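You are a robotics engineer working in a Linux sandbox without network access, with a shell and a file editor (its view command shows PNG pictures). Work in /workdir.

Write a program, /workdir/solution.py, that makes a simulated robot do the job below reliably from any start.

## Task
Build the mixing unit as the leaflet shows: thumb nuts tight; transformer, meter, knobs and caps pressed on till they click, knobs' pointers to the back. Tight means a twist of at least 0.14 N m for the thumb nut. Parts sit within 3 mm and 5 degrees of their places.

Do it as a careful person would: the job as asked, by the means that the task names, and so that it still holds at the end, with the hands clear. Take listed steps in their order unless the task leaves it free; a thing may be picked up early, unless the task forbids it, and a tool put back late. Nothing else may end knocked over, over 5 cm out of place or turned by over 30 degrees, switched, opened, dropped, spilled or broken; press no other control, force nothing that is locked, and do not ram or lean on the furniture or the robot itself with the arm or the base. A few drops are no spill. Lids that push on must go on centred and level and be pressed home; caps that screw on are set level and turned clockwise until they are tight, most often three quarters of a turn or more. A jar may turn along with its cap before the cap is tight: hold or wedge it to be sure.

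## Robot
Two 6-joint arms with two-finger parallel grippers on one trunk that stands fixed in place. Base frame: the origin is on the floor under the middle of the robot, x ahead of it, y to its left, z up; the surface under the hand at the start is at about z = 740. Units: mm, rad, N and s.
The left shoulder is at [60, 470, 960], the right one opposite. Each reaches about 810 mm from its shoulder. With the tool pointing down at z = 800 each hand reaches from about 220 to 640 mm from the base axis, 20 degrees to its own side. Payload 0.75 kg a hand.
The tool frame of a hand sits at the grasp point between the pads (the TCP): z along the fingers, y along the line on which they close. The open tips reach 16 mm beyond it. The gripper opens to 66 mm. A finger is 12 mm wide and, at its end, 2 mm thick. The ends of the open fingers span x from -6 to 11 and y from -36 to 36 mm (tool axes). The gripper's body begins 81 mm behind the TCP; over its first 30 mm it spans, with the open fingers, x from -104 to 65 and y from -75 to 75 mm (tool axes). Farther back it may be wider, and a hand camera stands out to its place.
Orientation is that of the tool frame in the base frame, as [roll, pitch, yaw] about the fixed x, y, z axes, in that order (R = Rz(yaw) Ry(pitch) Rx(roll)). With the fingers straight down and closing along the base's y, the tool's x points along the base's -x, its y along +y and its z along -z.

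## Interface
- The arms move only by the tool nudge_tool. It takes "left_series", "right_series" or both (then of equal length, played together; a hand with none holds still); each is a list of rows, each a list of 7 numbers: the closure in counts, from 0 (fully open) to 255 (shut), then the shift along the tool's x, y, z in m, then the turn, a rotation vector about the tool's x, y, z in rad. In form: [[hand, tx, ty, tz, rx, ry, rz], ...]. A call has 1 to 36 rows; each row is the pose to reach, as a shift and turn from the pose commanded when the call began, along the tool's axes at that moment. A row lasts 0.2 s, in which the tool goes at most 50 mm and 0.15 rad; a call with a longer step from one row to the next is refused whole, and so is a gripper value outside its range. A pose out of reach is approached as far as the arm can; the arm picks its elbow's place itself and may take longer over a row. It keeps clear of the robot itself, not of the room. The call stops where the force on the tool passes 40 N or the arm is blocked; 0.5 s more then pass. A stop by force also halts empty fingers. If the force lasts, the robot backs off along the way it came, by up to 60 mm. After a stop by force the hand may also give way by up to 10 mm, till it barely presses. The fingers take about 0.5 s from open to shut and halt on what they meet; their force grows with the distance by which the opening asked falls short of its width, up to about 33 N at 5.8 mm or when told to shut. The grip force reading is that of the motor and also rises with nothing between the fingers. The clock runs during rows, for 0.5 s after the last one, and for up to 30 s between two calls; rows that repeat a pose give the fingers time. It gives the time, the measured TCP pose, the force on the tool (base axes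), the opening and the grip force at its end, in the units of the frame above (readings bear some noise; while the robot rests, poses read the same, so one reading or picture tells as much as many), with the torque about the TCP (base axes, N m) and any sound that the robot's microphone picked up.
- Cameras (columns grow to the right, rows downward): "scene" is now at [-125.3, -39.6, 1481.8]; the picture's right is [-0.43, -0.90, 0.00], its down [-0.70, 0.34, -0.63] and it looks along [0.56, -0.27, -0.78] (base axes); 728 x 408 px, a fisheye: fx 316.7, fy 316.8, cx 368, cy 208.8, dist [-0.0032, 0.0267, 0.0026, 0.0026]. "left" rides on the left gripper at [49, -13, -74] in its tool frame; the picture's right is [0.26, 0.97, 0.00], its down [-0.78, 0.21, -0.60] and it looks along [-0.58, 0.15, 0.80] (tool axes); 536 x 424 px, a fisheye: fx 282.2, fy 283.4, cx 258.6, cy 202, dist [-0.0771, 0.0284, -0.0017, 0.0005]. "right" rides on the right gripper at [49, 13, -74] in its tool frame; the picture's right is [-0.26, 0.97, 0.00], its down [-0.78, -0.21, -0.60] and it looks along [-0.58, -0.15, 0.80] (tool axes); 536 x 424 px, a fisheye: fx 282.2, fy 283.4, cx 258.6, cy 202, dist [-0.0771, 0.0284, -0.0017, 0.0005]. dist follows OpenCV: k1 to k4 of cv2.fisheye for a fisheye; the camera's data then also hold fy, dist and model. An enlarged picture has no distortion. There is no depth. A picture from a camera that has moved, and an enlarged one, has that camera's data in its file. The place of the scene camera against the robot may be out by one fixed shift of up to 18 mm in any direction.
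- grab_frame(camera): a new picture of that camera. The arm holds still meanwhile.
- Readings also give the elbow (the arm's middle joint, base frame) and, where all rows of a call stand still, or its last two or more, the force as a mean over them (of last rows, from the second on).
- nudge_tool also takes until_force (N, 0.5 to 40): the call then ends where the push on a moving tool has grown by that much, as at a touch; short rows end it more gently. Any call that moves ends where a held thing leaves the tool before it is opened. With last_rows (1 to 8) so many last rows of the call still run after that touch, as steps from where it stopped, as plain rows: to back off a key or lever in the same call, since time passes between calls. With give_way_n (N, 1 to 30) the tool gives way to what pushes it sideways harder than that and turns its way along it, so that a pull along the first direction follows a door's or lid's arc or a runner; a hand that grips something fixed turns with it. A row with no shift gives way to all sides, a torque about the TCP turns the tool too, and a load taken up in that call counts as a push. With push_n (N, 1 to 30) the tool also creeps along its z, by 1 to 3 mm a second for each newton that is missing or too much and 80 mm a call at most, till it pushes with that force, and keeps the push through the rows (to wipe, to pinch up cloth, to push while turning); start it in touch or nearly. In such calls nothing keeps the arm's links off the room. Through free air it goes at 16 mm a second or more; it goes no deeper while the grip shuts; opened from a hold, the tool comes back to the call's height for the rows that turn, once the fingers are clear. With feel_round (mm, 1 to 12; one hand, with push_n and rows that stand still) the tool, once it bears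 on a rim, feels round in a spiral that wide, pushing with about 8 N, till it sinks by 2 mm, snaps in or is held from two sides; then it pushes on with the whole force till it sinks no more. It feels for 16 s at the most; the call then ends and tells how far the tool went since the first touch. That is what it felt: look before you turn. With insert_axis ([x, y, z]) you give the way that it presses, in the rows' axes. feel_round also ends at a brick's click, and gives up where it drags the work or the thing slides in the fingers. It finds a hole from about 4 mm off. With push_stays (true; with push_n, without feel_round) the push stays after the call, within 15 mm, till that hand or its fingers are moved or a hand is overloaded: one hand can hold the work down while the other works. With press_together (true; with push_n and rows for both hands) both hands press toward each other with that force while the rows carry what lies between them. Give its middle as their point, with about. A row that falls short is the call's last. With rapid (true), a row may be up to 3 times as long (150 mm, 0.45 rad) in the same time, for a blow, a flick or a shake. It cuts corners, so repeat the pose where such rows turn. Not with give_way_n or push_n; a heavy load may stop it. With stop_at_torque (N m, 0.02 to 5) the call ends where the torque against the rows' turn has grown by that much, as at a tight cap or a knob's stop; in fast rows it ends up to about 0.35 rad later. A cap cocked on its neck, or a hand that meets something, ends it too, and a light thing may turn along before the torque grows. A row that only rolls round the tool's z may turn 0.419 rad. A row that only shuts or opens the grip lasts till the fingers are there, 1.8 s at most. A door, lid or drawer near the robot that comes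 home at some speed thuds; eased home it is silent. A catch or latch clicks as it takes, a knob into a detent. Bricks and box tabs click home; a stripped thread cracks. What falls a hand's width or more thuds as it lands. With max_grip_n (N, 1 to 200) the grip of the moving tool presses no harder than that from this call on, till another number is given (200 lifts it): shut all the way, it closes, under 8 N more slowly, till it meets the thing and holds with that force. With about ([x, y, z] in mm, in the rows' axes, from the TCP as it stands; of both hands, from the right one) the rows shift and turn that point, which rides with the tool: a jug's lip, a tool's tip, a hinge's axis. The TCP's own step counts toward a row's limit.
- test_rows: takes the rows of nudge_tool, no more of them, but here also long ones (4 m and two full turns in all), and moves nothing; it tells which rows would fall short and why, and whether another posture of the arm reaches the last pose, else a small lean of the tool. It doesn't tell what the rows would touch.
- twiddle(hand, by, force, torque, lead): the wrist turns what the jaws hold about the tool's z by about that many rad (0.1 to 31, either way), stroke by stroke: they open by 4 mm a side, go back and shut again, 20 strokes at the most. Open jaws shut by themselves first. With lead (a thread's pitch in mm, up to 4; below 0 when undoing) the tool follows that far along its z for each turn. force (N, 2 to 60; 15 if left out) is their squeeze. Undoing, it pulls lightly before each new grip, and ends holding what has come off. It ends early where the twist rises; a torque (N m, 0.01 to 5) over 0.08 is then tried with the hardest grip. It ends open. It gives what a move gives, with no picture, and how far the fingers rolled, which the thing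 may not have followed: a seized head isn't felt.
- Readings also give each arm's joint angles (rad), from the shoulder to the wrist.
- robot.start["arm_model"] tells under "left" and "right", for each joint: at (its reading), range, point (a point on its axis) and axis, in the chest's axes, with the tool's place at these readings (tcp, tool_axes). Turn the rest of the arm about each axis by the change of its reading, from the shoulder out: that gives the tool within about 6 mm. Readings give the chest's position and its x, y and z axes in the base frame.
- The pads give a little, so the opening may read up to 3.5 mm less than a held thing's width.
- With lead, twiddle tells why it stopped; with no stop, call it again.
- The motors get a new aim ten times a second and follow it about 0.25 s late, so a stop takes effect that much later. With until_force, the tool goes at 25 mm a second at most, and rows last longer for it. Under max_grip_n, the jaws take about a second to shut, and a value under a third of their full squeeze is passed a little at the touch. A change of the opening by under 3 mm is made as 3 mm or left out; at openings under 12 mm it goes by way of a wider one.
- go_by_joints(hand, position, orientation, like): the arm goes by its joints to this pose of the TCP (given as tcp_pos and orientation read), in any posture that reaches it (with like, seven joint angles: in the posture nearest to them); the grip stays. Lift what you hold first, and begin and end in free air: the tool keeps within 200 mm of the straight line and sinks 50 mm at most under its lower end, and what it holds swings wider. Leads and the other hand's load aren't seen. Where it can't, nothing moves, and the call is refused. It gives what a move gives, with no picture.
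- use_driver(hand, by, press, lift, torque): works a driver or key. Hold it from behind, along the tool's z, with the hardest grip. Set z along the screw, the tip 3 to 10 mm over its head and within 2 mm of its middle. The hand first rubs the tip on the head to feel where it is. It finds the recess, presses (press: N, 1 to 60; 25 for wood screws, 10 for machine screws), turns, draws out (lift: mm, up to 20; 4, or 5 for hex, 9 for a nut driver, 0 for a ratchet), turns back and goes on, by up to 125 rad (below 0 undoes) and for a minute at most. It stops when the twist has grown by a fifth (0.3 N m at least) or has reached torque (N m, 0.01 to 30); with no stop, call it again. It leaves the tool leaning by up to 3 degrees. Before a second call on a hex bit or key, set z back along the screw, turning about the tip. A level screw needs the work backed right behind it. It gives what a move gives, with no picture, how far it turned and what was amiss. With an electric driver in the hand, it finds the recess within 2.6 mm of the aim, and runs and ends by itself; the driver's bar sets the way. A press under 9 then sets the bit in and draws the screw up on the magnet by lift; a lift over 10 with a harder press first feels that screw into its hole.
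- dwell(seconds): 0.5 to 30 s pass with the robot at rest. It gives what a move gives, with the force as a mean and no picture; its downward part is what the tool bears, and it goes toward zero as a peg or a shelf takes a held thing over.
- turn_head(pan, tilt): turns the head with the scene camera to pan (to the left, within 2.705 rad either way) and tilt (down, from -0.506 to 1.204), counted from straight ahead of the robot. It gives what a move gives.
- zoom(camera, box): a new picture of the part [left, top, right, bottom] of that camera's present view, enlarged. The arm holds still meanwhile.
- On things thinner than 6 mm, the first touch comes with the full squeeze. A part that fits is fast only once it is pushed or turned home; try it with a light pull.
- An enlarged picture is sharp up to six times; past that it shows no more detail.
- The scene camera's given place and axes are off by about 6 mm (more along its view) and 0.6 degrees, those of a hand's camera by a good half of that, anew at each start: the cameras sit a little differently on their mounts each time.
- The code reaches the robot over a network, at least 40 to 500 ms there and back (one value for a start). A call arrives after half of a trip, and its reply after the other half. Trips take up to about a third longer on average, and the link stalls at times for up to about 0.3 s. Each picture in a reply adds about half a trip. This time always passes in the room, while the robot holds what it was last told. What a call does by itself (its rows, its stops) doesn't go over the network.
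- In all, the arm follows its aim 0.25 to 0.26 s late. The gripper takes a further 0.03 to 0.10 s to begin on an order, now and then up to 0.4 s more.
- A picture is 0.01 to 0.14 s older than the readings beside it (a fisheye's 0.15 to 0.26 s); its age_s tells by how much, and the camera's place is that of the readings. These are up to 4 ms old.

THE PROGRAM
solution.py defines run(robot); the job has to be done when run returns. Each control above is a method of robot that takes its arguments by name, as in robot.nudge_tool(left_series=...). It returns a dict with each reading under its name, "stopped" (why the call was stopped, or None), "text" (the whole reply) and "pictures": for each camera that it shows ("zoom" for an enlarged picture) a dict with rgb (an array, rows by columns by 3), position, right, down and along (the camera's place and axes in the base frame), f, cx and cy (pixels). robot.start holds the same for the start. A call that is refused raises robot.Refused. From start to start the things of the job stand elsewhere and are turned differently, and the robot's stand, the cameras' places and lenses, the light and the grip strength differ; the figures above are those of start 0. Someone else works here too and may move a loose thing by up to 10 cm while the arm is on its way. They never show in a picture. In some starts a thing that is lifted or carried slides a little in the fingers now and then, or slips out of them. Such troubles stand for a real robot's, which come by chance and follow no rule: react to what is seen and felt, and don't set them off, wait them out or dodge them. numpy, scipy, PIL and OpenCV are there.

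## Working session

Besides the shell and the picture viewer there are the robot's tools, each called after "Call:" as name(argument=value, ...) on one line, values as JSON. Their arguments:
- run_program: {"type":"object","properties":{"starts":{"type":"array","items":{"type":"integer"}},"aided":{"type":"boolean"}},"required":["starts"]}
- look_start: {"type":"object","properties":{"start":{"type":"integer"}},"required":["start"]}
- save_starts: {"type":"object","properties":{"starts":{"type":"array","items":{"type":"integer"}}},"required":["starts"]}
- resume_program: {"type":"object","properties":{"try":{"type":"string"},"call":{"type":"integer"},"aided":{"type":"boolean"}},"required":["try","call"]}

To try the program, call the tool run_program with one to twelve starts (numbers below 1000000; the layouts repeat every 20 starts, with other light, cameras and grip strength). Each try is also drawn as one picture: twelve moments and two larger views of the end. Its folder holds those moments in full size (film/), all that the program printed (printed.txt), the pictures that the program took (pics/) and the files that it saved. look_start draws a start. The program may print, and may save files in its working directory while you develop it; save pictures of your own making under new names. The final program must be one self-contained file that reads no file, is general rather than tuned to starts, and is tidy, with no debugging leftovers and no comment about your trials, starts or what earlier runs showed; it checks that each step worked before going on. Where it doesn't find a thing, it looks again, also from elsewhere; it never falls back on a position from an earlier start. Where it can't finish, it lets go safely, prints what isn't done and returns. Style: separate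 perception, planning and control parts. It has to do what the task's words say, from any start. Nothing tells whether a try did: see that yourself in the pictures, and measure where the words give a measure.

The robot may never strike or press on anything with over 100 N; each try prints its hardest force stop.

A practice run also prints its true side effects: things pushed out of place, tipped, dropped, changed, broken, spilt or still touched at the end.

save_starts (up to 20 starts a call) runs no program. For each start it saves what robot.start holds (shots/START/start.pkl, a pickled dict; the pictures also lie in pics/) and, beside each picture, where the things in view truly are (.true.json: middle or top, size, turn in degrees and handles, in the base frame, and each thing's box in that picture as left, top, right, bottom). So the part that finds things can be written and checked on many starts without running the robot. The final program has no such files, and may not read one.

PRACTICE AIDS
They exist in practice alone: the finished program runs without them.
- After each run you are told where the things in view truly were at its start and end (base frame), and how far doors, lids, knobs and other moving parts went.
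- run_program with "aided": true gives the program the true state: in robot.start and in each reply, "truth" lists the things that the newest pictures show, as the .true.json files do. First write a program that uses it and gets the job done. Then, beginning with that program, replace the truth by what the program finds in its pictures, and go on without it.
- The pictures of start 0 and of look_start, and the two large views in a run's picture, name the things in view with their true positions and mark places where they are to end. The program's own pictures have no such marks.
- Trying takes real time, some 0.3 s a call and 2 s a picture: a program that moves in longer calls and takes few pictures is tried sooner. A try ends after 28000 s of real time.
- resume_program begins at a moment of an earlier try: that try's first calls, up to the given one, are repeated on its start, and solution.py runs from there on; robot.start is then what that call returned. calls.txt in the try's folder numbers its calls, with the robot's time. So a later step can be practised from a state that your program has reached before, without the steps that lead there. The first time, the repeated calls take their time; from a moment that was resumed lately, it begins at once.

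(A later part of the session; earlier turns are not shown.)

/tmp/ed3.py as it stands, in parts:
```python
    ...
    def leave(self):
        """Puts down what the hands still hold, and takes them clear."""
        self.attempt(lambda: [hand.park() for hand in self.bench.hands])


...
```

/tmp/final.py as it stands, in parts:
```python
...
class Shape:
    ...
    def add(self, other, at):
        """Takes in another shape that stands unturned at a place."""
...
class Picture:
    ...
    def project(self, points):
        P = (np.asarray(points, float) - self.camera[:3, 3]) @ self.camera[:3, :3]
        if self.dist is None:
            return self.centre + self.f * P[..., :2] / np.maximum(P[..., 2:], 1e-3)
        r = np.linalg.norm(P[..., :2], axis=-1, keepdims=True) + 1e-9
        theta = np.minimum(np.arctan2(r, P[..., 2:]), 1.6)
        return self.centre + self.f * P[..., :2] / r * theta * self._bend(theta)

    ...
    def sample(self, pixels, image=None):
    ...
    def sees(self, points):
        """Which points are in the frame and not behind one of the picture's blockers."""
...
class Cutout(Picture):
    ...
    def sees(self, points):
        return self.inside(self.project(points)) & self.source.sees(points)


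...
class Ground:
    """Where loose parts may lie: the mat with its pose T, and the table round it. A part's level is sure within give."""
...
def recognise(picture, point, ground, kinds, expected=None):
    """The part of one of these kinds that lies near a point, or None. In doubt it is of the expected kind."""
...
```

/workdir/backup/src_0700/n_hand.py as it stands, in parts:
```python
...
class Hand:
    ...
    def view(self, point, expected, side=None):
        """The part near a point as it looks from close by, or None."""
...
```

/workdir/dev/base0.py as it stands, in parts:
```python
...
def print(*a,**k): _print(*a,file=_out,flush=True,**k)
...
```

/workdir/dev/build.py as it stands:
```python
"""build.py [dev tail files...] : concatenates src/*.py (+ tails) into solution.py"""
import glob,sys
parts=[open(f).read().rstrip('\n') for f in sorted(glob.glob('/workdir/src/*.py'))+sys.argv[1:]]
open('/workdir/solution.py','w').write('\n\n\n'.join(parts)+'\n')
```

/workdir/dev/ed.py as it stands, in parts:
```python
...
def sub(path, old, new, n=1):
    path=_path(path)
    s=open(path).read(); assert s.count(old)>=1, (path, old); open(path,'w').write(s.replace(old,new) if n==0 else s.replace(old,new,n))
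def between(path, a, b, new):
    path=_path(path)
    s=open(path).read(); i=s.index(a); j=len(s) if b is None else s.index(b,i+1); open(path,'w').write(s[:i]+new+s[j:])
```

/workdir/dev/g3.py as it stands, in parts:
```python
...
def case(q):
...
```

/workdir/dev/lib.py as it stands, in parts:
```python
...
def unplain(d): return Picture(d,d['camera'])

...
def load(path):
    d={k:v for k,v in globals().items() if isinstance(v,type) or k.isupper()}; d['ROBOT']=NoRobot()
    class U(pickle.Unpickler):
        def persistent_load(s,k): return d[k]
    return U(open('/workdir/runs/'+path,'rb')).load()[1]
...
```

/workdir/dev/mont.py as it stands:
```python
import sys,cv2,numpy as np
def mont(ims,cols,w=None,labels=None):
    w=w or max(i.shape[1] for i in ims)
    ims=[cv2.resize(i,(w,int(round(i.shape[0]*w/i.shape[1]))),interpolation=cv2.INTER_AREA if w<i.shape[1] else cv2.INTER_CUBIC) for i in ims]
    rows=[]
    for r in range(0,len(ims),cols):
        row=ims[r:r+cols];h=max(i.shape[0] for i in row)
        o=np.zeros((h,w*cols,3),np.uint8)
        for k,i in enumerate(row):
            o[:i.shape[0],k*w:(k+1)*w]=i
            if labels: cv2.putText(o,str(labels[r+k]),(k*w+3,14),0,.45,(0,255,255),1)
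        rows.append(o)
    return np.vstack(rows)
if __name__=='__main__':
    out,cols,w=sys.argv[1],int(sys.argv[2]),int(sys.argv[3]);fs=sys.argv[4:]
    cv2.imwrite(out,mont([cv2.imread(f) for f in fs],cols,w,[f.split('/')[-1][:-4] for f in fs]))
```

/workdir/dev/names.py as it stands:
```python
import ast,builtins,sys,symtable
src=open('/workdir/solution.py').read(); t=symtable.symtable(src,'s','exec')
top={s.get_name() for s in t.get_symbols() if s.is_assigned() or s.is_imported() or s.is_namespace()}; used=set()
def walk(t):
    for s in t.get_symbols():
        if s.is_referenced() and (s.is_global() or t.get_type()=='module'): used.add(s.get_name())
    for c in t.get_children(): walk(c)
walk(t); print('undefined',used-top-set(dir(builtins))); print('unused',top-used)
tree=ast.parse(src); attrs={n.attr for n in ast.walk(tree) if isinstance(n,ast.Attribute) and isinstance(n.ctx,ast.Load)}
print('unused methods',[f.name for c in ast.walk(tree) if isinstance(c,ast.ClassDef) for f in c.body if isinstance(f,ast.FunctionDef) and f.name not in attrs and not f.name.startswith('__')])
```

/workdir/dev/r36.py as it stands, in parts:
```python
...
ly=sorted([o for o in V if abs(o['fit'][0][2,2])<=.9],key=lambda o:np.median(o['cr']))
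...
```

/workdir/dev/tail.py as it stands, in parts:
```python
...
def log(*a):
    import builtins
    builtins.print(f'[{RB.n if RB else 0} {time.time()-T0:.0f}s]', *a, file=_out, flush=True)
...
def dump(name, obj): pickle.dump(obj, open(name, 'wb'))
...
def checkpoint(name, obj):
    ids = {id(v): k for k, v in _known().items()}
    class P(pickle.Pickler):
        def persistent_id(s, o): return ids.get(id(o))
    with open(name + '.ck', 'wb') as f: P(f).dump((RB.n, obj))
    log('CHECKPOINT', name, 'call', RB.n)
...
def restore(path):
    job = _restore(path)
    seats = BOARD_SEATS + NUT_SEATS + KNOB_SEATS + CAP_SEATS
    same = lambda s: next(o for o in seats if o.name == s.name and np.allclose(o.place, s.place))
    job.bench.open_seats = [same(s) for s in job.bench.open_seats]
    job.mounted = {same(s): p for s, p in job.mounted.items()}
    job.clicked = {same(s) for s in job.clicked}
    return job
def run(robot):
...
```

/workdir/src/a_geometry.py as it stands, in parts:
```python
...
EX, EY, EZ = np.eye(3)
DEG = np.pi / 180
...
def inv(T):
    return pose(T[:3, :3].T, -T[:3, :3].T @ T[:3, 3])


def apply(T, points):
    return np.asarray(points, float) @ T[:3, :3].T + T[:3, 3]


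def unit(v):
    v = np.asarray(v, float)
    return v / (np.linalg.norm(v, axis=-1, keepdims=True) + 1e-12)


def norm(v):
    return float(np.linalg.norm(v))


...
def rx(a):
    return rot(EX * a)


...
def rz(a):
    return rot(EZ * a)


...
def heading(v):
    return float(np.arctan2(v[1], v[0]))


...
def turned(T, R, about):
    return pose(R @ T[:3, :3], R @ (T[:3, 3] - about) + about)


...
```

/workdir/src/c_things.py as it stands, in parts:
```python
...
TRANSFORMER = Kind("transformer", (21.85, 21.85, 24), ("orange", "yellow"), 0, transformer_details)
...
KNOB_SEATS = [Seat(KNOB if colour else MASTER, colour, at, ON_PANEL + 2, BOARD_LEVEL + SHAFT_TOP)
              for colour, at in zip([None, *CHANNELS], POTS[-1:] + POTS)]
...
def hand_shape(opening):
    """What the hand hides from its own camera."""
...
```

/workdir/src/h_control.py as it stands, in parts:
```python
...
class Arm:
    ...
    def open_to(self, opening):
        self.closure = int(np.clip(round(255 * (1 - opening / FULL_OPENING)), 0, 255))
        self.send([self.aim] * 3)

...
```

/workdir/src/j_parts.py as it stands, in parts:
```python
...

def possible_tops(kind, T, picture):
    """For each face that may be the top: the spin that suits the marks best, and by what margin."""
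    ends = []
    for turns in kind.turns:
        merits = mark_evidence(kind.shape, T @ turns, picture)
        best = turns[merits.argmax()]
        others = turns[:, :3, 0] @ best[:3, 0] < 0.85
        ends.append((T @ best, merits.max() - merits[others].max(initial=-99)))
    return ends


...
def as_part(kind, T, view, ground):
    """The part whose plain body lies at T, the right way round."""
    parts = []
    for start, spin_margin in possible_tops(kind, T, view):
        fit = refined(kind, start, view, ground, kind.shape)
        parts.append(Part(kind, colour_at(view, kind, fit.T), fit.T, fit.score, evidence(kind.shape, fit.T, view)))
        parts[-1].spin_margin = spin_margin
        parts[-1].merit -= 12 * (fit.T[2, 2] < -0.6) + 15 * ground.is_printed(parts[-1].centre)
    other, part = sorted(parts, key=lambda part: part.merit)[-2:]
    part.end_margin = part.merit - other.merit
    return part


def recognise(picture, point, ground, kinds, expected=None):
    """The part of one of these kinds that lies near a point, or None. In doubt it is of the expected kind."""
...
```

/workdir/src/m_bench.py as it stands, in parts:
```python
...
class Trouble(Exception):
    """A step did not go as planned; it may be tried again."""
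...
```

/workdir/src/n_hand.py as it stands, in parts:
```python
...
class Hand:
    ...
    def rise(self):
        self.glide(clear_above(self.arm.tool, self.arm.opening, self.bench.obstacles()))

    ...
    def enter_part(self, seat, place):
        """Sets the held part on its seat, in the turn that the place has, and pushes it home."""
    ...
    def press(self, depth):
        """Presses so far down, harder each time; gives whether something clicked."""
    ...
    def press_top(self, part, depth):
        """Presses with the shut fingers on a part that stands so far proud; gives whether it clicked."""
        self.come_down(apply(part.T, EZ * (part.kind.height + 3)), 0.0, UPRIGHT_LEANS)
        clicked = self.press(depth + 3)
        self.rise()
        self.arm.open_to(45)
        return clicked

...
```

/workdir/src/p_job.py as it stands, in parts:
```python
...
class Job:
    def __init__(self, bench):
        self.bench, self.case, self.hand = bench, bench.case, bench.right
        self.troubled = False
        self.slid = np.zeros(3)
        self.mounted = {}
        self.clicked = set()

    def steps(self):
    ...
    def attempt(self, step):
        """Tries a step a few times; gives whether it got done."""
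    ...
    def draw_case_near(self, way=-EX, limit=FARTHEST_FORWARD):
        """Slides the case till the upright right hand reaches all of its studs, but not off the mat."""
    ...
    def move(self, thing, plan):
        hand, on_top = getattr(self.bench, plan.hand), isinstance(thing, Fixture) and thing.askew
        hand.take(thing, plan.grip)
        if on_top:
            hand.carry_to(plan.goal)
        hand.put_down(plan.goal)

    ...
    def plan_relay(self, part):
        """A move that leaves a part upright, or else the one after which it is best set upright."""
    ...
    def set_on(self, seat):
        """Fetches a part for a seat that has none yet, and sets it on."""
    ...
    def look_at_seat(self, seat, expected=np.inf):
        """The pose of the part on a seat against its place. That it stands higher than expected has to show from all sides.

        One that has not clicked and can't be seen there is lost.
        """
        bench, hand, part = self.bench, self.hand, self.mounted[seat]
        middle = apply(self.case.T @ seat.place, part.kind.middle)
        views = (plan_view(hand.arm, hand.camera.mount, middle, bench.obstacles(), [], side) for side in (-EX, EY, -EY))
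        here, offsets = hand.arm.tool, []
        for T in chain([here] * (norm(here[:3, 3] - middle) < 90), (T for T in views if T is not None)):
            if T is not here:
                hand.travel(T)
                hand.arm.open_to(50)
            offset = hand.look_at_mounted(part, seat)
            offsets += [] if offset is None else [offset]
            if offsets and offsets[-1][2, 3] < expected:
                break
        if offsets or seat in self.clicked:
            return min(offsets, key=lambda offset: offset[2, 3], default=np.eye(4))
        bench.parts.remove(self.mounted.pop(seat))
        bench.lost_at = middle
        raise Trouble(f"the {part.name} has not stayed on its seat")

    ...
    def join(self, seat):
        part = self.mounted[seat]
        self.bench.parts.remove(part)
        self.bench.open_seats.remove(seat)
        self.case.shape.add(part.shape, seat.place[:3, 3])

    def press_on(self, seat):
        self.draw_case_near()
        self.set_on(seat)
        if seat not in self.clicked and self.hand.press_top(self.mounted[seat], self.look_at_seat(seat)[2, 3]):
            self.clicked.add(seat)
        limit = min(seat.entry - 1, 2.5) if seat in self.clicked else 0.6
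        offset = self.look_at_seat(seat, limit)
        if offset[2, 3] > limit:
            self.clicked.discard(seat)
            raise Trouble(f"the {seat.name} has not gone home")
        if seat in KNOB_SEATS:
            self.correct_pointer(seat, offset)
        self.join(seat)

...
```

View /tmp/r96.png

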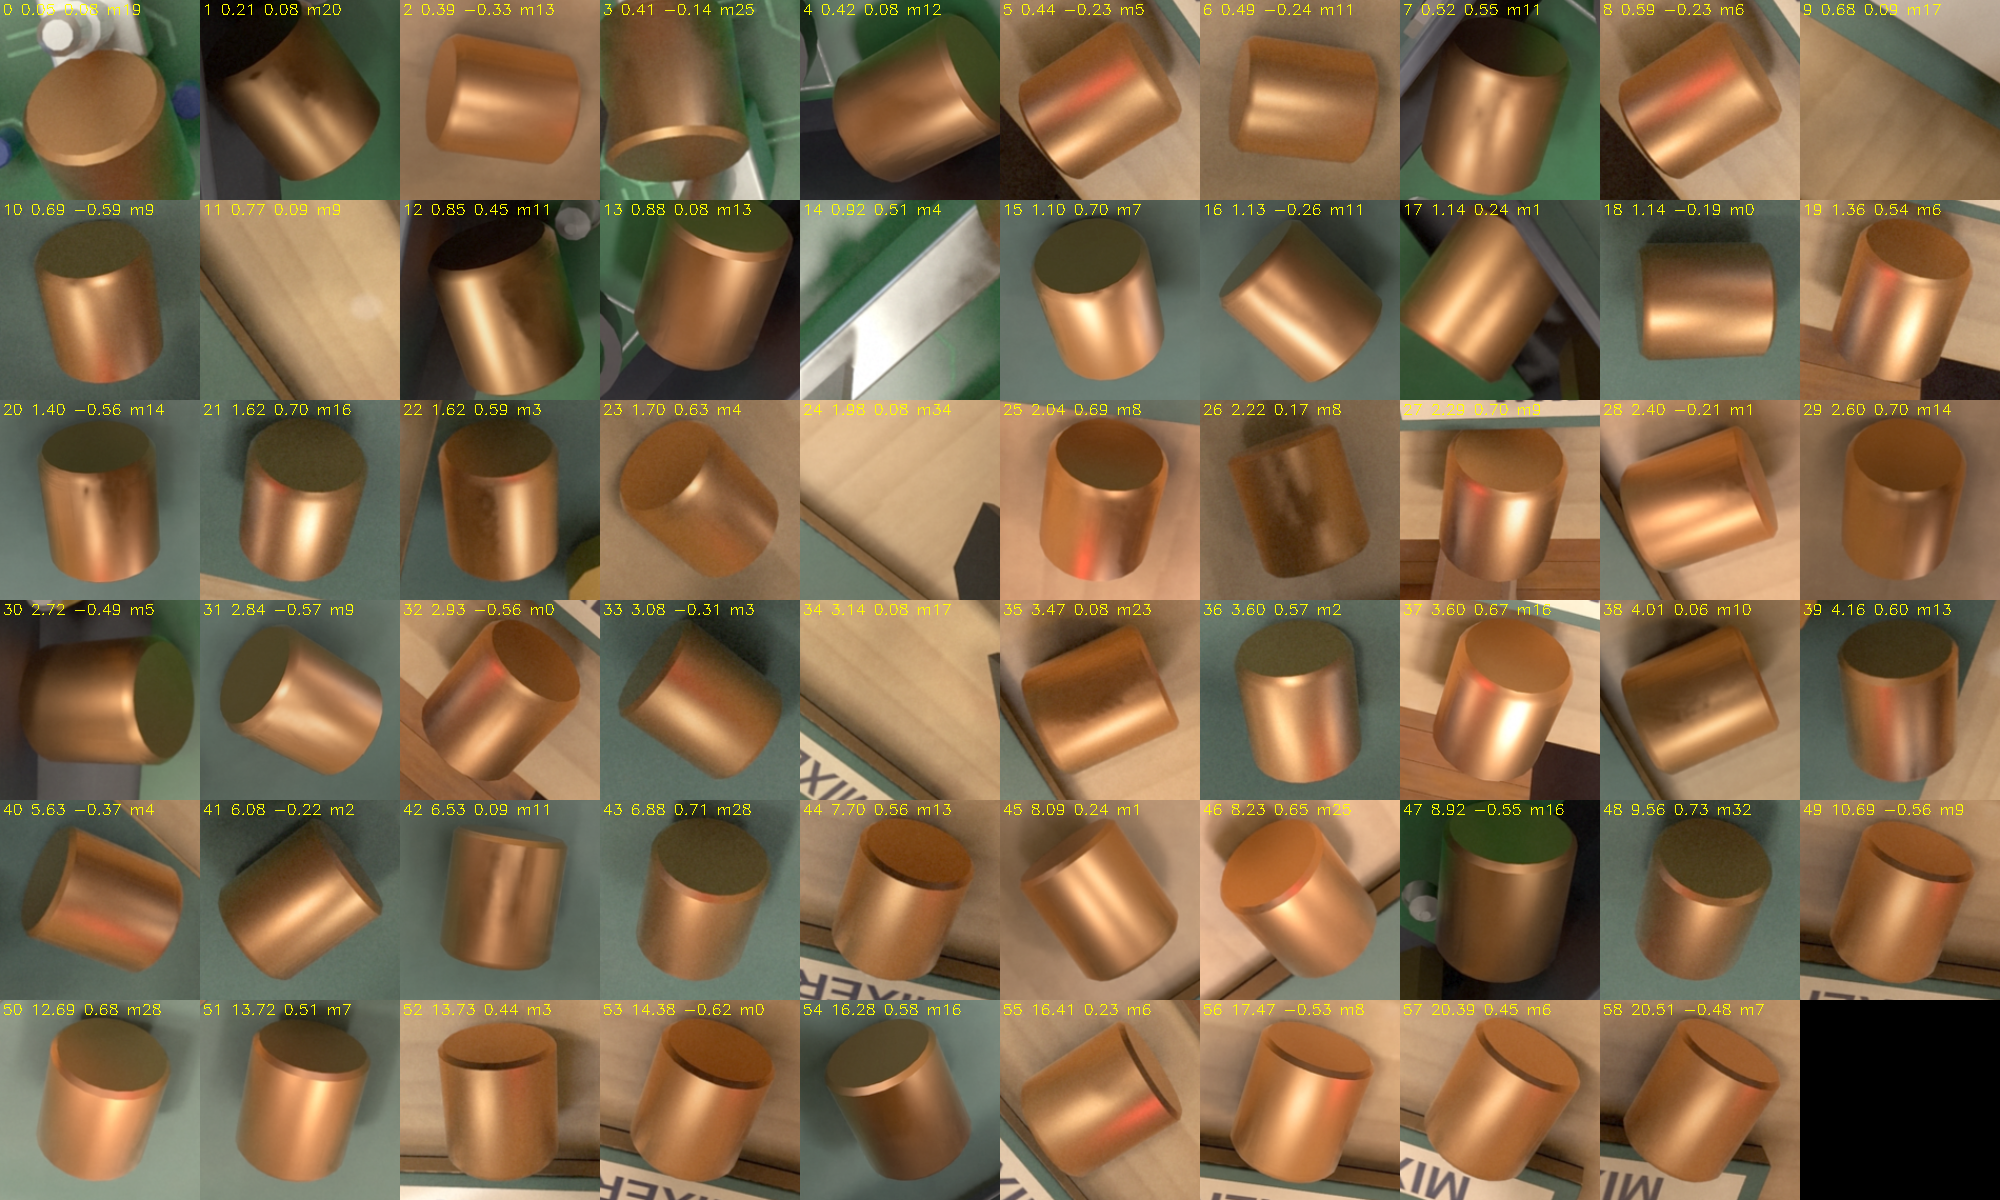

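```bash
cd /workdir; cat >> dev/r36.py <<'EOF'
for i in (43,44,46,47,48,49,50,51,52,53,54,56,57,58,40,41,45,55,42): ly[i]['lab']=1
for i in (10,12,15,19,20,21,22,23,25,27,29,30,31,32,36,37,39,33,16): ly[i]['lab']=0
for o in st: o['lab']=int(np.median(o['cr'])>2)
pickle.dump([o for o in V if 'lab' in o],open('/tmp/tviews3.pkl','wb'))
EOF
python3 dev/r36.py >/dev/null; cat > dev/r37.py <<'EOF'
exec(open('/workdir/dev/lib.py').read())
V=pickle.load(open('/tmp/tviews3.pkl','rb'))
for o in V:
    picture=unplain(o['pic']);T=o['fit'][0]
    eye=apply(inv(T),picture.camera[:3,3]); up=np.sign(eye[2]-12)
    s=np.arange(-32,33)*0.14
    out=np.array([rz(heading(eye)+a)@EX for a in np.linspace(-1,1,45)])
    pts=(out*10.4+EZ*(12+11.5*up))[:,None]+s[:,None]*unit(out-up*EZ)[:,None]
    prof=picture.sample(picture.project(apply(T,pts)),picture.even).reshape(9,5,len(s),3).mean(1)
    o['sl']=(prof[:,2:]-prof[:,:-2])/2
def ev(name,f):
    res=[]
    for standing in (1,0):
        a,b=[sorted(f(o) for o in V if o['lab']==lab and (abs(o['fit'][0][2,2])>.9)==standing) for lab in (0,1)]
        res.append(f'{np.array(a[-3:])} | {np.array(b[:4])}')
    print(name,'   '.join(res))
def mk(k,c,agg,mode):
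    def f(o):
        sl=np.linalg.norm(o['sl'],axis=2)
        side=np.maximum(sl[:,:-2*k],sl[:,2*k:]) if mode!=2 else (sl[:,:-2*k]+sl[:,2*k:])/2
        st=sl[:,k:-k]/(side+c*o['g']) if mode else (sl[:,k:-k]-c*side)/o['g']
        st=cv2.dilate(st,np.ones((1,3)))
        return agg(np.minimum(st[:,:-10],st[:,10:]).max(1))
    return f
for k in (2,3,4):
    for c in (1,1.3,1.6): ev(f'diff {k} {c}',mk(k,c,np.median,0))
    for c in (.3,1,2): ev(f'ratio {k} {c}',mk(k,c,np.median,1))
EOF
python3 dev/r37.py; grep -a "view\|relay\|TROUBLE\|mounted tr\|FORCE\|drop" runs/056_start3006/out.txt | awk -F'[][ ]' '$2>400 && $2<600' | cut -c1-150
```

```text
diff 2 1 [0.39 0.63 0.69] | [1.4  3.08 3.29 3.59]   [1.41 1.42 2.09] | [2.53 2.68 3.1  3.29]
diff 2 1.3 [0.17 0.23 0.37] | [0.55 1.2  1.3  1.33]   [0.52 0.52 1.19] | [1.18 1.29 1.3  1.45]
diff 2 1.6 [-0.    0.06  0.11] | [-0.18 -0.08 -0.03  0.01]   [0.25 0.26 0.32] | [-0.51 -0.27 -0.02  0.08]
ratio 2 0.3 [1.1  1.22 1.27] | [1.33 1.39 1.41 1.41]   [1.42 1.44 1.53] | [1.42 1.44 1.45 1.51]
ratio 2 1 [0.8  0.85 0.87] | [1.1  1.29 1.3  1.3 ]   [1.08 1.09 1.27] | [1.28 1.3  1.3  1.31]
ratio 2 2 [0.68 0.72 0.72] | [0.89 1.14 1.14 1.15]   [0.91 0.91 1.02] | [1.08 1.1  1.14 1.15]
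diff 3 1 [0.48 0.51 0.51] | [2.8  4.75 5.17 6.1 ]   [2.75 2.85 3.59] | [4.87 5.05 5.87 6.19]
diff 3 1.3 [0.22 0.29 0.3 ] | [2.28 4.01 4.56 4.86]   [1.72 1.74 2.84] | [4.02 4.32 5.06 5.07]
diff 3 1.6 [0.04 0.09 0.12] | [1.75 3.27 3.61 3.95]   [0.66 0.71 2.07] | [3.14 3.17 3.82 3.94]
ratio 3 0.3 [1.12 1.17 1.24] | [2.22 2.33 2.49 2.53]   [1.82 1.86 2.16] | [2.05 2.38 2.42 2.85]
ratio 3 1 [0.77 0.81 0.86] | [1.66 2.   2.08 2.17]   [1.36 1.37 1.73] | [1.87 1.91 2.01 2.06]
ratio 3 2 [0.65 0.67 0.71] | [1.21 1.62 1.67 1.78]   [1.17 1.17 1.35] | [1.59 1.59 1.67 1.72]
diff 4 1 [0.43 0.45 0.46] | [3.85 5.93 6.69 7.72]   [3.6  3.6  4.16] | [5.63 6.08 6.53 6.88]
diff 4 1.3 [0.22 0.23 0.29] | [3.64 5.54 6.54 7.37]   [2.77 3.06 3.72] | [5.14 5.59 6.03 6.38]
diff 4 1.6 [0.1  0.13 0.25] | [3.43 5.15 6.39 6.63]   [2.09 2.61 3.28] | [4.65 5.11 5.53 5.87]
ratio 4 0.3 [1.1  1.1  1.15] | [4.29 4.53 4.54 4.61]   [2.29 2.43 3.19] | [3.34 3.56 3.76 3.89]
ratio 4 1 [0.79 0.79 0.85] | [2.67 3.15 3.56 3.57]   [1.79 1.93 2.28] | [2.76 2.89 2.93 3.05]
ratio 4 2 [0.62 0.62 0.65] | [1.68 2.19 2.47 2.53]   [1.37 1.39 1.62] | [2.   2.12 2.24 2.31]
[427 1515s]     view right ('transformer', 0.87, 84, array([304.8,  -5. , 760.2]), 0, 46, 99)
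[444 1529s] TROUBLE the transformer has slipped out of the grip
[467 1566s]     view right ('transformer', 0.55, 10, array([ 441.6, -325. ,  775. ]), 68, 27, 99)
[472 1578s]     view right ('green gain knob', 0.49, 21, array([ 439.7, -350.9,  772.6]), 125, 9, 0)
[477 1590s]     view right ('transformer', 0.59, 26, array([ 487.7, -323.1,  775. ]), 25, 26, 99)
[482 1603s]     view right ('transformer', 0.46, 10, array([280.1,  -5.4, 751.5]), 104, 15, 99)
[487 1615s]     view right ('thumb nut', 0.66, 29, array([286.5,  48.5, 751.3]), 75, 13, 99)
[492 1628s]     view right ('transformer', 0.66, 32, array([277.4,  56.9, 754.5]), 62, 38, 99)
[499 1646s]     view left ('master knob', 0.63, 38, array([469.2,  95.2, 761.8]), 98, 38, 0)
[503 1659s]     view left ('yellow fader cap', 0.58, 30, array([297.9,  90.1, 756.3]), 105, 21, 99)
[507 1673s]     view left ('transformer', 0.56, 21, array([387.9, 118.3, 755. ]), 61, 21, 99)
[513 1689s]     view right ('yellow fader cap', 0.56, 24, array([ 508.3, -786.3,  748. ]), 98, 0, 99)
[525 1719s]     view right ('green gain knob', 0.56, 22, array([ 493.5, -345.1,  773.8]), 78, 19, 1)
[534 1739s]     view right ('transformer', 0.57, 17, array([ 480. , -325.8,  777. ]), 70, 1, 99)
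[539 1748s]     view right ('transformer', 0.7, 58, array([ 480.1, -328.9,  780.9]), 47, 47, 99)
[576 1809s]    mounted transformer [0.89, 0.89, 0.89] [ 0.11  0.45  2.26  8.73 -1.43 -0.04] [([528.0, -322.0, 775.0], [763.0, 787.0], 91.0, 0)]
[586 1819s]    mounted transformer [0.85, 0.84, 0.85] [-0.36  0.24  1.71  1.83  6.92 -0.02] [([528.0, -322.0, 774.0], [762.0, 786.0], 91.0, 0)]
```

```bash
cd /workdir; grep -n "clicks" src/*.py dev/tail.py dev/e19.py dev/audit.py | cut -c1-170; cat dev/ed.py; cat dev/audit.py; cat dev/e19.py; cat dev/e23.py
```

```text
src/h_control.py:24:        self.clicks = 0
src/h_control.py:39:        self.clicks += any(sound in reply["text"].lower() for sound in ("click", "snap"))
src/n_hand.py:386:            clicks = arm.clicks
src/n_hand.py:396:                    if seat.kind in (KNOB, MASTER) and arm.clicks == clicks:
src/n_hand.py:398:                    if arm.clicks > clicks or self.press(self.height_over(T)):
src/n_hand.py:419:        T, clicks = shifted(self.arm.tool, -EZ * depth), self.arm.clicks
src/n_hand.py:422:            log('   press', force, difference(self.arm.tool, T) * SC, self.arm.reading('contact_force'), self.arm.clicks - clicks)
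src/n_hand.py:423:            if self.arm.clicks > clicks or not free:
src/n_hand.py:425:        return self.arm.clicks > clicks
src/p_job.py:209:        clicks = hand.arm.clicks
src/p_job.py:212:        if hand.arm.clicks > clicks:
def _path(p): return p if '/' in p else '/workdir/src/'+p+('' if p.endswith('.py') else '.py')
def sub(path, old, new, n=1):
    path=_path(path)
    s=open(path).read(); assert s.count(old)>=1, (path, old); open(path,'w').write(s.replace(old,new) if n==0 else s.replace(old,new,n))
def between(path, a, b, new):
    path=_path(path)
    s=open(path).read(); i=s.index(a); j=len(s) if b is None else s.index(b,i+1); open(path,'w').write(s[:i]+new+s[j:])
import sys,re,glob
for pat in sys.argv[1:]:
  for f in sorted(glob.glob(f'/workdir/runs/{pat}_*/out.txt')):
    txt=open(f,errors='replace').read(); notes=[]
    steps=re.split(r'\] STEP ',txt)[1:]
    for s in steps:
        k=int(s.split()[0])
        if f'CHECKPOINT s{k}' not in s: notes.append(f'{k}:unfinished'); continue
        snaps=len(re.findall(r'heard: .*(snap|click)',s))
        m=[l for l in s.split('\n') if ' mounted ' in l]
        if k in (3,4) or 10<=k<=18:
            if snaps!=1: notes.append(f'{k}:snaps={snaps}')
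        if 6<=k<=9 and ' tighten ' not in s: notes.append(f'{k}:not tight')
        if m:
            t=re.findall(r', (-?[\d.]+), (\d+)\)',m[-1])
            if t and all(int(x[1])>3 for x in t): notes.append(f'{k}:tilt={t}')
        other=set(re.findall(r'heard: ([^|\n]*)',s))-{'snap'}
        if other: notes.append(f'{k}:{other}')
    print(f.split('/')[-2],'last',steps[-1].split()[0] if steps else None,' '.join(notes))
# drop tests, chosen by the start number
START = int(os.getcwd().split('start')[-1])
_rng = np.random.default_rng(START)
_dropped = set()
def _drop_parts(kinds):
    real = Hand.enter_part
    def enter_part(self, seat, place):
        if seat.kind in kinds and seat not in _dropped:
            _dropped.add(seat)
            case = self.bench.case
            T = case.T @ place @ inv(self.hold)
            spot = apply(case.T, (_rng.uniform(-70, 50), _rng.uniform(-95, 95), 0))
            T = shifted(T, np.r_[(spot - apply(T, PAD))[:2], MAT_TOP + _rng.uniform(85, 110) - apply(T, PAD)[2]])
            self.travel(T)
            log('DROP', seat.name, (inv(case.T) @ T)[:3, 3])
            self.arm.open_to(40); self.arm.shut()
            self.check_hold()
        real(self, seat, place)
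    Hand.enter_part = enter_part
def _drop_fixtures():
    real = Hand.enter_fixture
    def enter_fixture(self, place, entry, clearance):
        if self.held.name not in _dropped:
            _dropped.add(self.held.name)
            T = shifted(self.bench.case.T @ place, (_rng.uniform(-20, 20), _rng.uniform(-70, 70), 0))
            self.carry_to(T)
            log('DROP', self.held.name)
            start = self.arm.tool
            self.arm.open_to(40)
            if isinstance(self.grip, Hook): self.arm.follow([self.arm.calibration.joints_for(start @ P) for P in self.grip.way_out], free=False)
            self.arm.glide(shifted(self.arm.tool, EZ * 30)); self.arm.shut()
            self.check_hold()
        real(self, place, entry, clearance)
    Hand.enter_fixture = enter_fixture
def carry_on(job, first):
    steps = job.steps()
    for k in range(first, len(steps)):
        if MODE == 'A' and k in (7, 8, 9):
            continue
        log('STEP', k, steps[k][0])
        if not job.attempt(steps[k][1]):
            log('FAILED', k)
            checkpoint(f'f{k}', job)
            if k < 6: break
            seat = steps[k][1].args[0]
            job.bench.open_seats.remove(seat)
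        checkpoint(f's{k}', job)
        if MODE == 'B' and k == 5: break
    job.leave()
    log('END', k)
MODE = {2: 'A', 3: 'B'}.get(START // 1000)
if MODE:
    TRIES = 4
    carry_out = carry_on
    if MODE == 'A': _drop_parts((NUT, MASTER, KNOB, CAP))
    else: _drop_parts((METER, TRANSFORMER)); _drop_fixtures()
def run(robot):
    robot = wrapped(robot)
    start = os.getcwd().split('start')[-1]
    job = restore(f'/workdir/runs/048_start{start}/s4.ck')
    print(job.attempt(job.seat_panel))
    job.leave()
    log('END')
```

```bash
cd /workdir; python3 - <<'EOF'
exec(open('/workdir/dev/ed.py').read())
sub('j_parts','''def possible_tops(kind, T, picture):''','''def chamfer_evidence(T, picture):
    """How sure it is that the transformer has its top as at T or, below 0, at the other end.

    Both ends taper. The top's taper shows as a band between two sharp steps; the bottom's blends with the side.
    """
    middle, radius = TRANSFORMER.middle, TRANSFORMER.size[0] / 2
    to_eye = apply(inv(T), picture.camera[:3, 3]) - middle
    end = np.sign(to_eye[2])
    outward = np.array([rz(heading(to_eye) + angle) @ EX for angle in np.linspace(-1, 1, 45)])
    band = middle + outward * (radius - 0.5) + end * (middle - 0.5 * EZ)
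    across = band[:, None] + 0.14 * np.arange(-32, 33)[:, None] * unit(outward - end * EZ)[:, None]
    profiles = picture.sample(picture.project(apply(T, across)), picture.even).reshape(9, 5, -1, 3).mean(1)
    slopes = np.linalg.norm(profiles[:, 2:] - profiles[:, :-2], axis=2) / 2
    steps = cv2.dilate(slopes[:, 4:-4] / (np.maximum(slopes[:, :-8], slopes[:, 8:]) + 0.3 * picture.grain), np.ones((1, 3)))
    sharpness = np.median(np.minimum(steps[:, :-10], steps[:, 10:]).max(1))
    is_plain = picture.f[0] > 4 * norm(to_eye) and picture.sees(apply(T, band)).mean() > 0.7
    return 50 * end * np.log(sharpness / 2.9 + 0.01) * is_plain * np.clip(5 * abs(unit(to_eye)[2]) - 1, 0, 1) + 12 * T[2, 2]


def possible_tops(kind, T, picture):''')
sub('j_parts','''    part.end_margin = part.merit - other.merit
''','''    part.end_margin = part.merit - other.merit
    if kind is TRANSFORMER:
        margin = chamfer_evidence(part.T, view.source)
        part.T, part.end_margin = (part if margin > 0 else other).T, abs(margin)
''')
sub('p_job','''        self.clicked = set()
''','')
sub('p_job','''        clicks = hand.arm.clicks
        hand.enter_part(seat, inv(self.case.T) @ plan.goal)
        self.mounted[seat] = part
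        if hand.arm.clicks > clicks:
            self.clicked.add(seat)
''','''        hand.arm.clicked = False
        hand.enter_part(seat, inv(self.case.T) @ plan.goal)
        self.mounted[seat] = part
''')
sub('p_job','if offsets or seat in self.clicked:','if offsets or hand.arm.clicked:')
between('p_job','    def press_on(self, seat):','        if seat in KNOB_SEATS:','''    def take_off_inverted(self, seat):
        part = self.mounted.pop(seat)
        part.T = turned(part.T, rx(np.pi), part.centre)
        self.move(part, self.plan_relay(part))

    def press_on(self, seat):
        """Fits a part that clicks. A transformer that goes right down without a click is on its head."""
        arm = self.hand.arm
        self.draw_case_near()
        self.set_on(seat)
        if not arm.clicked:
            self.hand.press_top(self.mounted[seat], self.look_at_seat(seat)[2, 3])
        limit = min(seat.entry - 1, 2.5) if arm.clicked else 0.6
        offset = self.look_at_seat(seat, limit)
        if not arm.clicked and seat.kind is TRANSFORMER and offset[2, 3] < 1.5:
            self.take_off_inverted(seat)
        if not arm.clicked or offset[2, 3] > limit:
            raise Trouble(f"the {seat.name} has not clicked home")
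''')
EOF
sed -n 15,60p src/h_control.py; sed -n 380,447p src/n_hand.py
```

```text
        self.robot, self.name = robot, name
        self.linkage = Linkage(name)
        self.calibration = Calibration(self.linkage)
        self.reply = robot.start
        self.read = self.aim = self._read_pose()
        self.aim_is_known = False
        self.closure = 0
        self.trim = np.zeros((2, 6))
        self.load = NO_LOAD
        self.clicks = 0
        self.failed_grips = []

    def reading(self, key):
        return self.reply[f"{self.name}_{key}"]

    def _read_pose(self):
        return pose(Rotation.from_euler("xyz", self.reading("orientation")).as_matrix(), self.reading("tcp_pos"))

    def _take(self, reply, aim):
        """Notes a reply; gives whether the call ran freely to its end."""
        self.reply = reply
        self.read = self._read_pose()
        self.aim = self.read if reply["stopped"] else aim
        self.aim_is_known &= not reply["stopped"]
        self.clicks += any(sound in reply["text"].lower() for sound in ("click", "snap"))
        return not reply["stopped"] and "leant on" not in reply["text"]

    @property
    def joints(self):
        return self.linkage.inverse(self.read)

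    @property
    def tool(self):
        return self.calibration.true_pose(self.joints)

    @property
    def shoulder(self):
        return self.linkage.shoulder + self.calibration.errors[:3]

    @property
    def opening(self):
        return self.reading("opening")

    def jacobian(self, q, point):
        origins, axes, read = self.linkage.frames(q)
        return twists(origins, axes, apply(read, point))
            return (fit.T if fit.score > 0.45 else T) @ place

        self.travel(shifted(beside(), EZ * 25))
        for offset in SEARCH:
            if offset == (0, 0):
                T = aim()
            clicks = arm.clicks
            self.dip_into(shifted(T, (*offset, 0)), seat.entry, 3.5, 12.0)
            log('   dip', offset, 'sunk', round(seat.entry - self.height_over(T), 2), difference(arm.tool @ self.hold, T) * SC, arm.reading('contact_force'))
            if self.height_over(T) > seat.entry - ENTERED:
                arm.work_down(-EZ * 2.5, (1.4, 1.4))
                log('   circled', round(seat.entry - self.height_over(T), 2), difference(arm.tool @ self.hold, T) * SC, arm.reading('contact_force'))
            if self.height_over(T) < seat.entry - ENTERED:
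                arm.sink(self.height_over(T) - 3 * (seat.kind is NUT))
                log('   sunk', difference(arm.tool @ self.hold, T) * SC)
                if self.height_over(T) < caught and seat.kind is not NUT:
                    if seat.kind in (KNOB, MASTER) and arm.clicks == clicks:
                        self.turn_pointer(T)
                    if arm.clicks > clicks or self.press(self.height_over(T)):
                        return
                self.check_hold()
                if self.height_over(T) < caught:
                    return
            arm.dip(self.height_over(T) - seat.entry - 3.5)
        raise Trouble(f"the {self.held.name} does not go in")

    def turn_pointer(self, seat):
        """Turns the held knob on its shaft till it points as its seat does."""
        for _ in range(3):
            self.check_hold()
            knob = self.arm.tool @ self.hold
            off = rotvec(knob @ inv(seat))[2]
            log('   pointer', round(off / DEG, 1))
            if abs(off) < 2 * DEG:
                break
            self.arm.spin(self.arm.tool, knob[:3, 3], off)

    def press(self, depth):
        """Presses so far down, harder each time; gives whether something clicked."""
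        T, clicks = shifted(self.arm.tool, -EZ * depth), self.arm.clicks
        for force in PRESSES:
            free = self.arm.press(T, force)
            log('   press', force, difference(self.arm.tool, T) * SC, self.arm.reading('contact_force'), self.arm.clicks - clicks)
            if self.arm.clicks > clicks or not free:
                break
        return self.arm.clicks > clicks

    def come_down(self, point, opening, leans):
        """Brings the fingertips to a point on the unit, with as little turning as there is room for."""
        arm, around = self.arm, self.bench.obstacles(*self.bench.parts)
        poses = np.array([Grip(point, yaw, lean, 0.0).G for yaw in np.arange(0, 360, 15) * DEG for lean in leans])
        costs = awkwardness(arm, poses) + [0.3 * gap(T, arm.tool)[1] for T in poses]
        T = next((T for T in poses[np.argsort(costs)] if can_reach_in(arm, T, opening, around)), None)
        if T is None:
            raise Trouble("the hand can't reach down there")
        self.travel(shifted(T, EZ * HOVER))
        arm.open_to(opening)
        self.glide(shifted(T, EZ * 14))
        self.glide(T)

    def press_top(self, part, depth):
        """Presses with the shut fingers on a part that stands so far proud; gives whether it clicked."""
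        self.come_down(apply(part.T, EZ * (part.kind.height + 3)), 0.0, UPRIGHT_LEANS)
        clicked = self.press(depth + 3)
        self.rise()
        self.arm.open_to(45)
        return clicked
```

```bash
cd /workdir; python3 - <<'EOF'
exec(open('/workdir/dev/ed.py').read())
sub('p_job','hand.arm.clicked = False','hand.arm.clicks = 0')
sub('p_job','if offsets or hand.arm.clicked:','if offsets or hand.arm.clicks:')
between('p_job','    def press_on(self, seat):','        if seat in KNOB_SEATS:','''    def press_on(self, seat):
        """Fits a part that clicks. A transformer that goes right down without a click is on its head."""
        arm, limit = self.hand.arm, min(seat.entry - 1, 2.5)
        self.draw_case_near()
        self.set_on(seat)
        offset = self.look_at_seat(seat, limit if arm.clicks else np.inf)
        if not arm.clicks or offset[2, 3] > limit:
            self.hand.press_top(self.mounted[seat], offset[2, 3])
            limit = limit if arm.clicks else 0.6
            offset = self.look_at_seat(seat, limit)
        if offset[2, 3] > limit:
            raise Trouble(f"the {seat.name} has not gone home")
        if not arm.clicks and seat.kind is TRANSFORMER:
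            self.take_off_inverted(seat)
            raise Trouble("the transformer was on its head")
        if not arm.clicks:
            print(f"The {seat.name} is right down, though no click was heard.")
''')
sub('n_hand','''part that stands so far proud; gives whether it clicked."""''','''part that stands so far proud."""''')
sub('n_hand','''        clicked = self.press(depth + 3)
        self.rise()
        self.arm.open_to(45)
        return clicked
''','''        self.press(depth + 3)
        self.rise()
        self.arm.open_to(45)
''')
sub('/workdir/dev/tail.py','''    job.clicked = {same(s) for s in job.clicked}
''','')
EOF
cat > dev/r38.py <<'EOF'
exec(open('/workdir/dev/lib.py').read())
V=pickle.load(open('/tmp/tviews3.pkl','rb'))
res=[]
for o in V:
    p=unplain(o['pic']); p.blockers=[(hand_shape(50),o['tool'],1.0)]
    part=recognise(p,o['c'],Ground(o['mat']),[TRANSFORMER],TRANSFORMER)
    eye=apply(inv(part.T),p.camera[:3,3])-EZ*12
    ok=(eye[2]>0)==bool(o['lab'])
    res.append((abs(part.T[2,2])>.9,ok,round(part.end_margin),o['lab'],o['run'],o['call'],round(part.tilt/DEG)))
for st in (True,False):
    print('standing' if st else 'lying'); print(' wrong',[r[2:] for r in res if r[0]==st and not r[1]])
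    for lab in (0,1): print(' right',lab,sorted(r[2] for r in res if r[0]==st and r[1] and r[3]==lab)[:24])
EOF
python3 dev/r38.py; grep -a -c "has not gone home" runs/0[45]*/out.txt | grep -v ":0"
```

```text
standing
 wrong []
 right 0 [32, 34, 36, 37, 38, 45]
 right 1 [27, 29, 31, 31, 32, 36, 38, 41, 42, 42, 43, 44, 45, 48, 48, 48, 49, 50, 50, 51, 51, 52, 53, 54]
lying
 wrong [(1, 1, '055_start231', 408, 92), (4, 0, '055_start237', 307, 90)]
 right 0 [5, 8, 13, 15, 18, 21, 22, 23, 24, 26, 28, 29, 30, 31, 33, 35, 35, 45]
 right 1 [1, 4, 8, 8, 11, 22, 27, 31, 41, 42, 43, 47, 51, 54, 54, 58, 61, 61]
```

```bash
cd /workdir; python3 - <<'EOF'
exec(open('/workdir/dev/ed.py').read())
between('p_job','''        if offset[2, 3] > limit:
            raise Trouble(f"the {seat.name} has not gone home")''','''        if not arm.clicks:
            print(''','''        if not arm.clicks and seat.kind is TRANSFORMER and offset[2, 3] < 2.5:
            self.take_off_inverted(seat)
            raise Trouble("the transformer was on its head")
        if offset[2, 3] > limit:
            raise Trouble(f"the {seat.name} has not gone home")
''')
EOF
cat > dev/e26.py <<'EOF'
START = int(os.getcwd().split('start')[-1])
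def _until_4(job, first):
    steps = job.steps()
    for k in range(first, 5):
        log('STEP', k, steps[k][0])
        if not job.attempt(steps[k][1]):
            log('FAILED', k); checkpoint(f'f{k}', job); break
        checkpoint(f's{k}', job)
    job.leave()
    log('END', k)
if START // 1000 in (4, 5):
    carry_out = _until_4
if START // 1000 == 4:
    _lie = [True]
    _real_ce, _real_off = chamfer_evidence, Job.take_off_inverted
    def chamfer_evidence(T, picture):
        e = _real_ce(T, picture)
        return 12 * T[2, 2] - (e - 12 * T[2, 2]) if _lie[0] else e
    def _off(self, seat):
        _lie[0] = False
        log('TAKE OFF')
        _real_off(self, seat)
    Job.take_off_inverted = _off
EOF
python3 dev/build.py dev/tail.py dev/e26.py; python3 dev/names.py
```

```text
undefined set()
unused {'traceback', 'truth', 'plain', 'GAIN_X', 'resumed', 'sys', 'run', 'dump', 'io'}
unused methods ['persistent_id', 'persistent_load']
```

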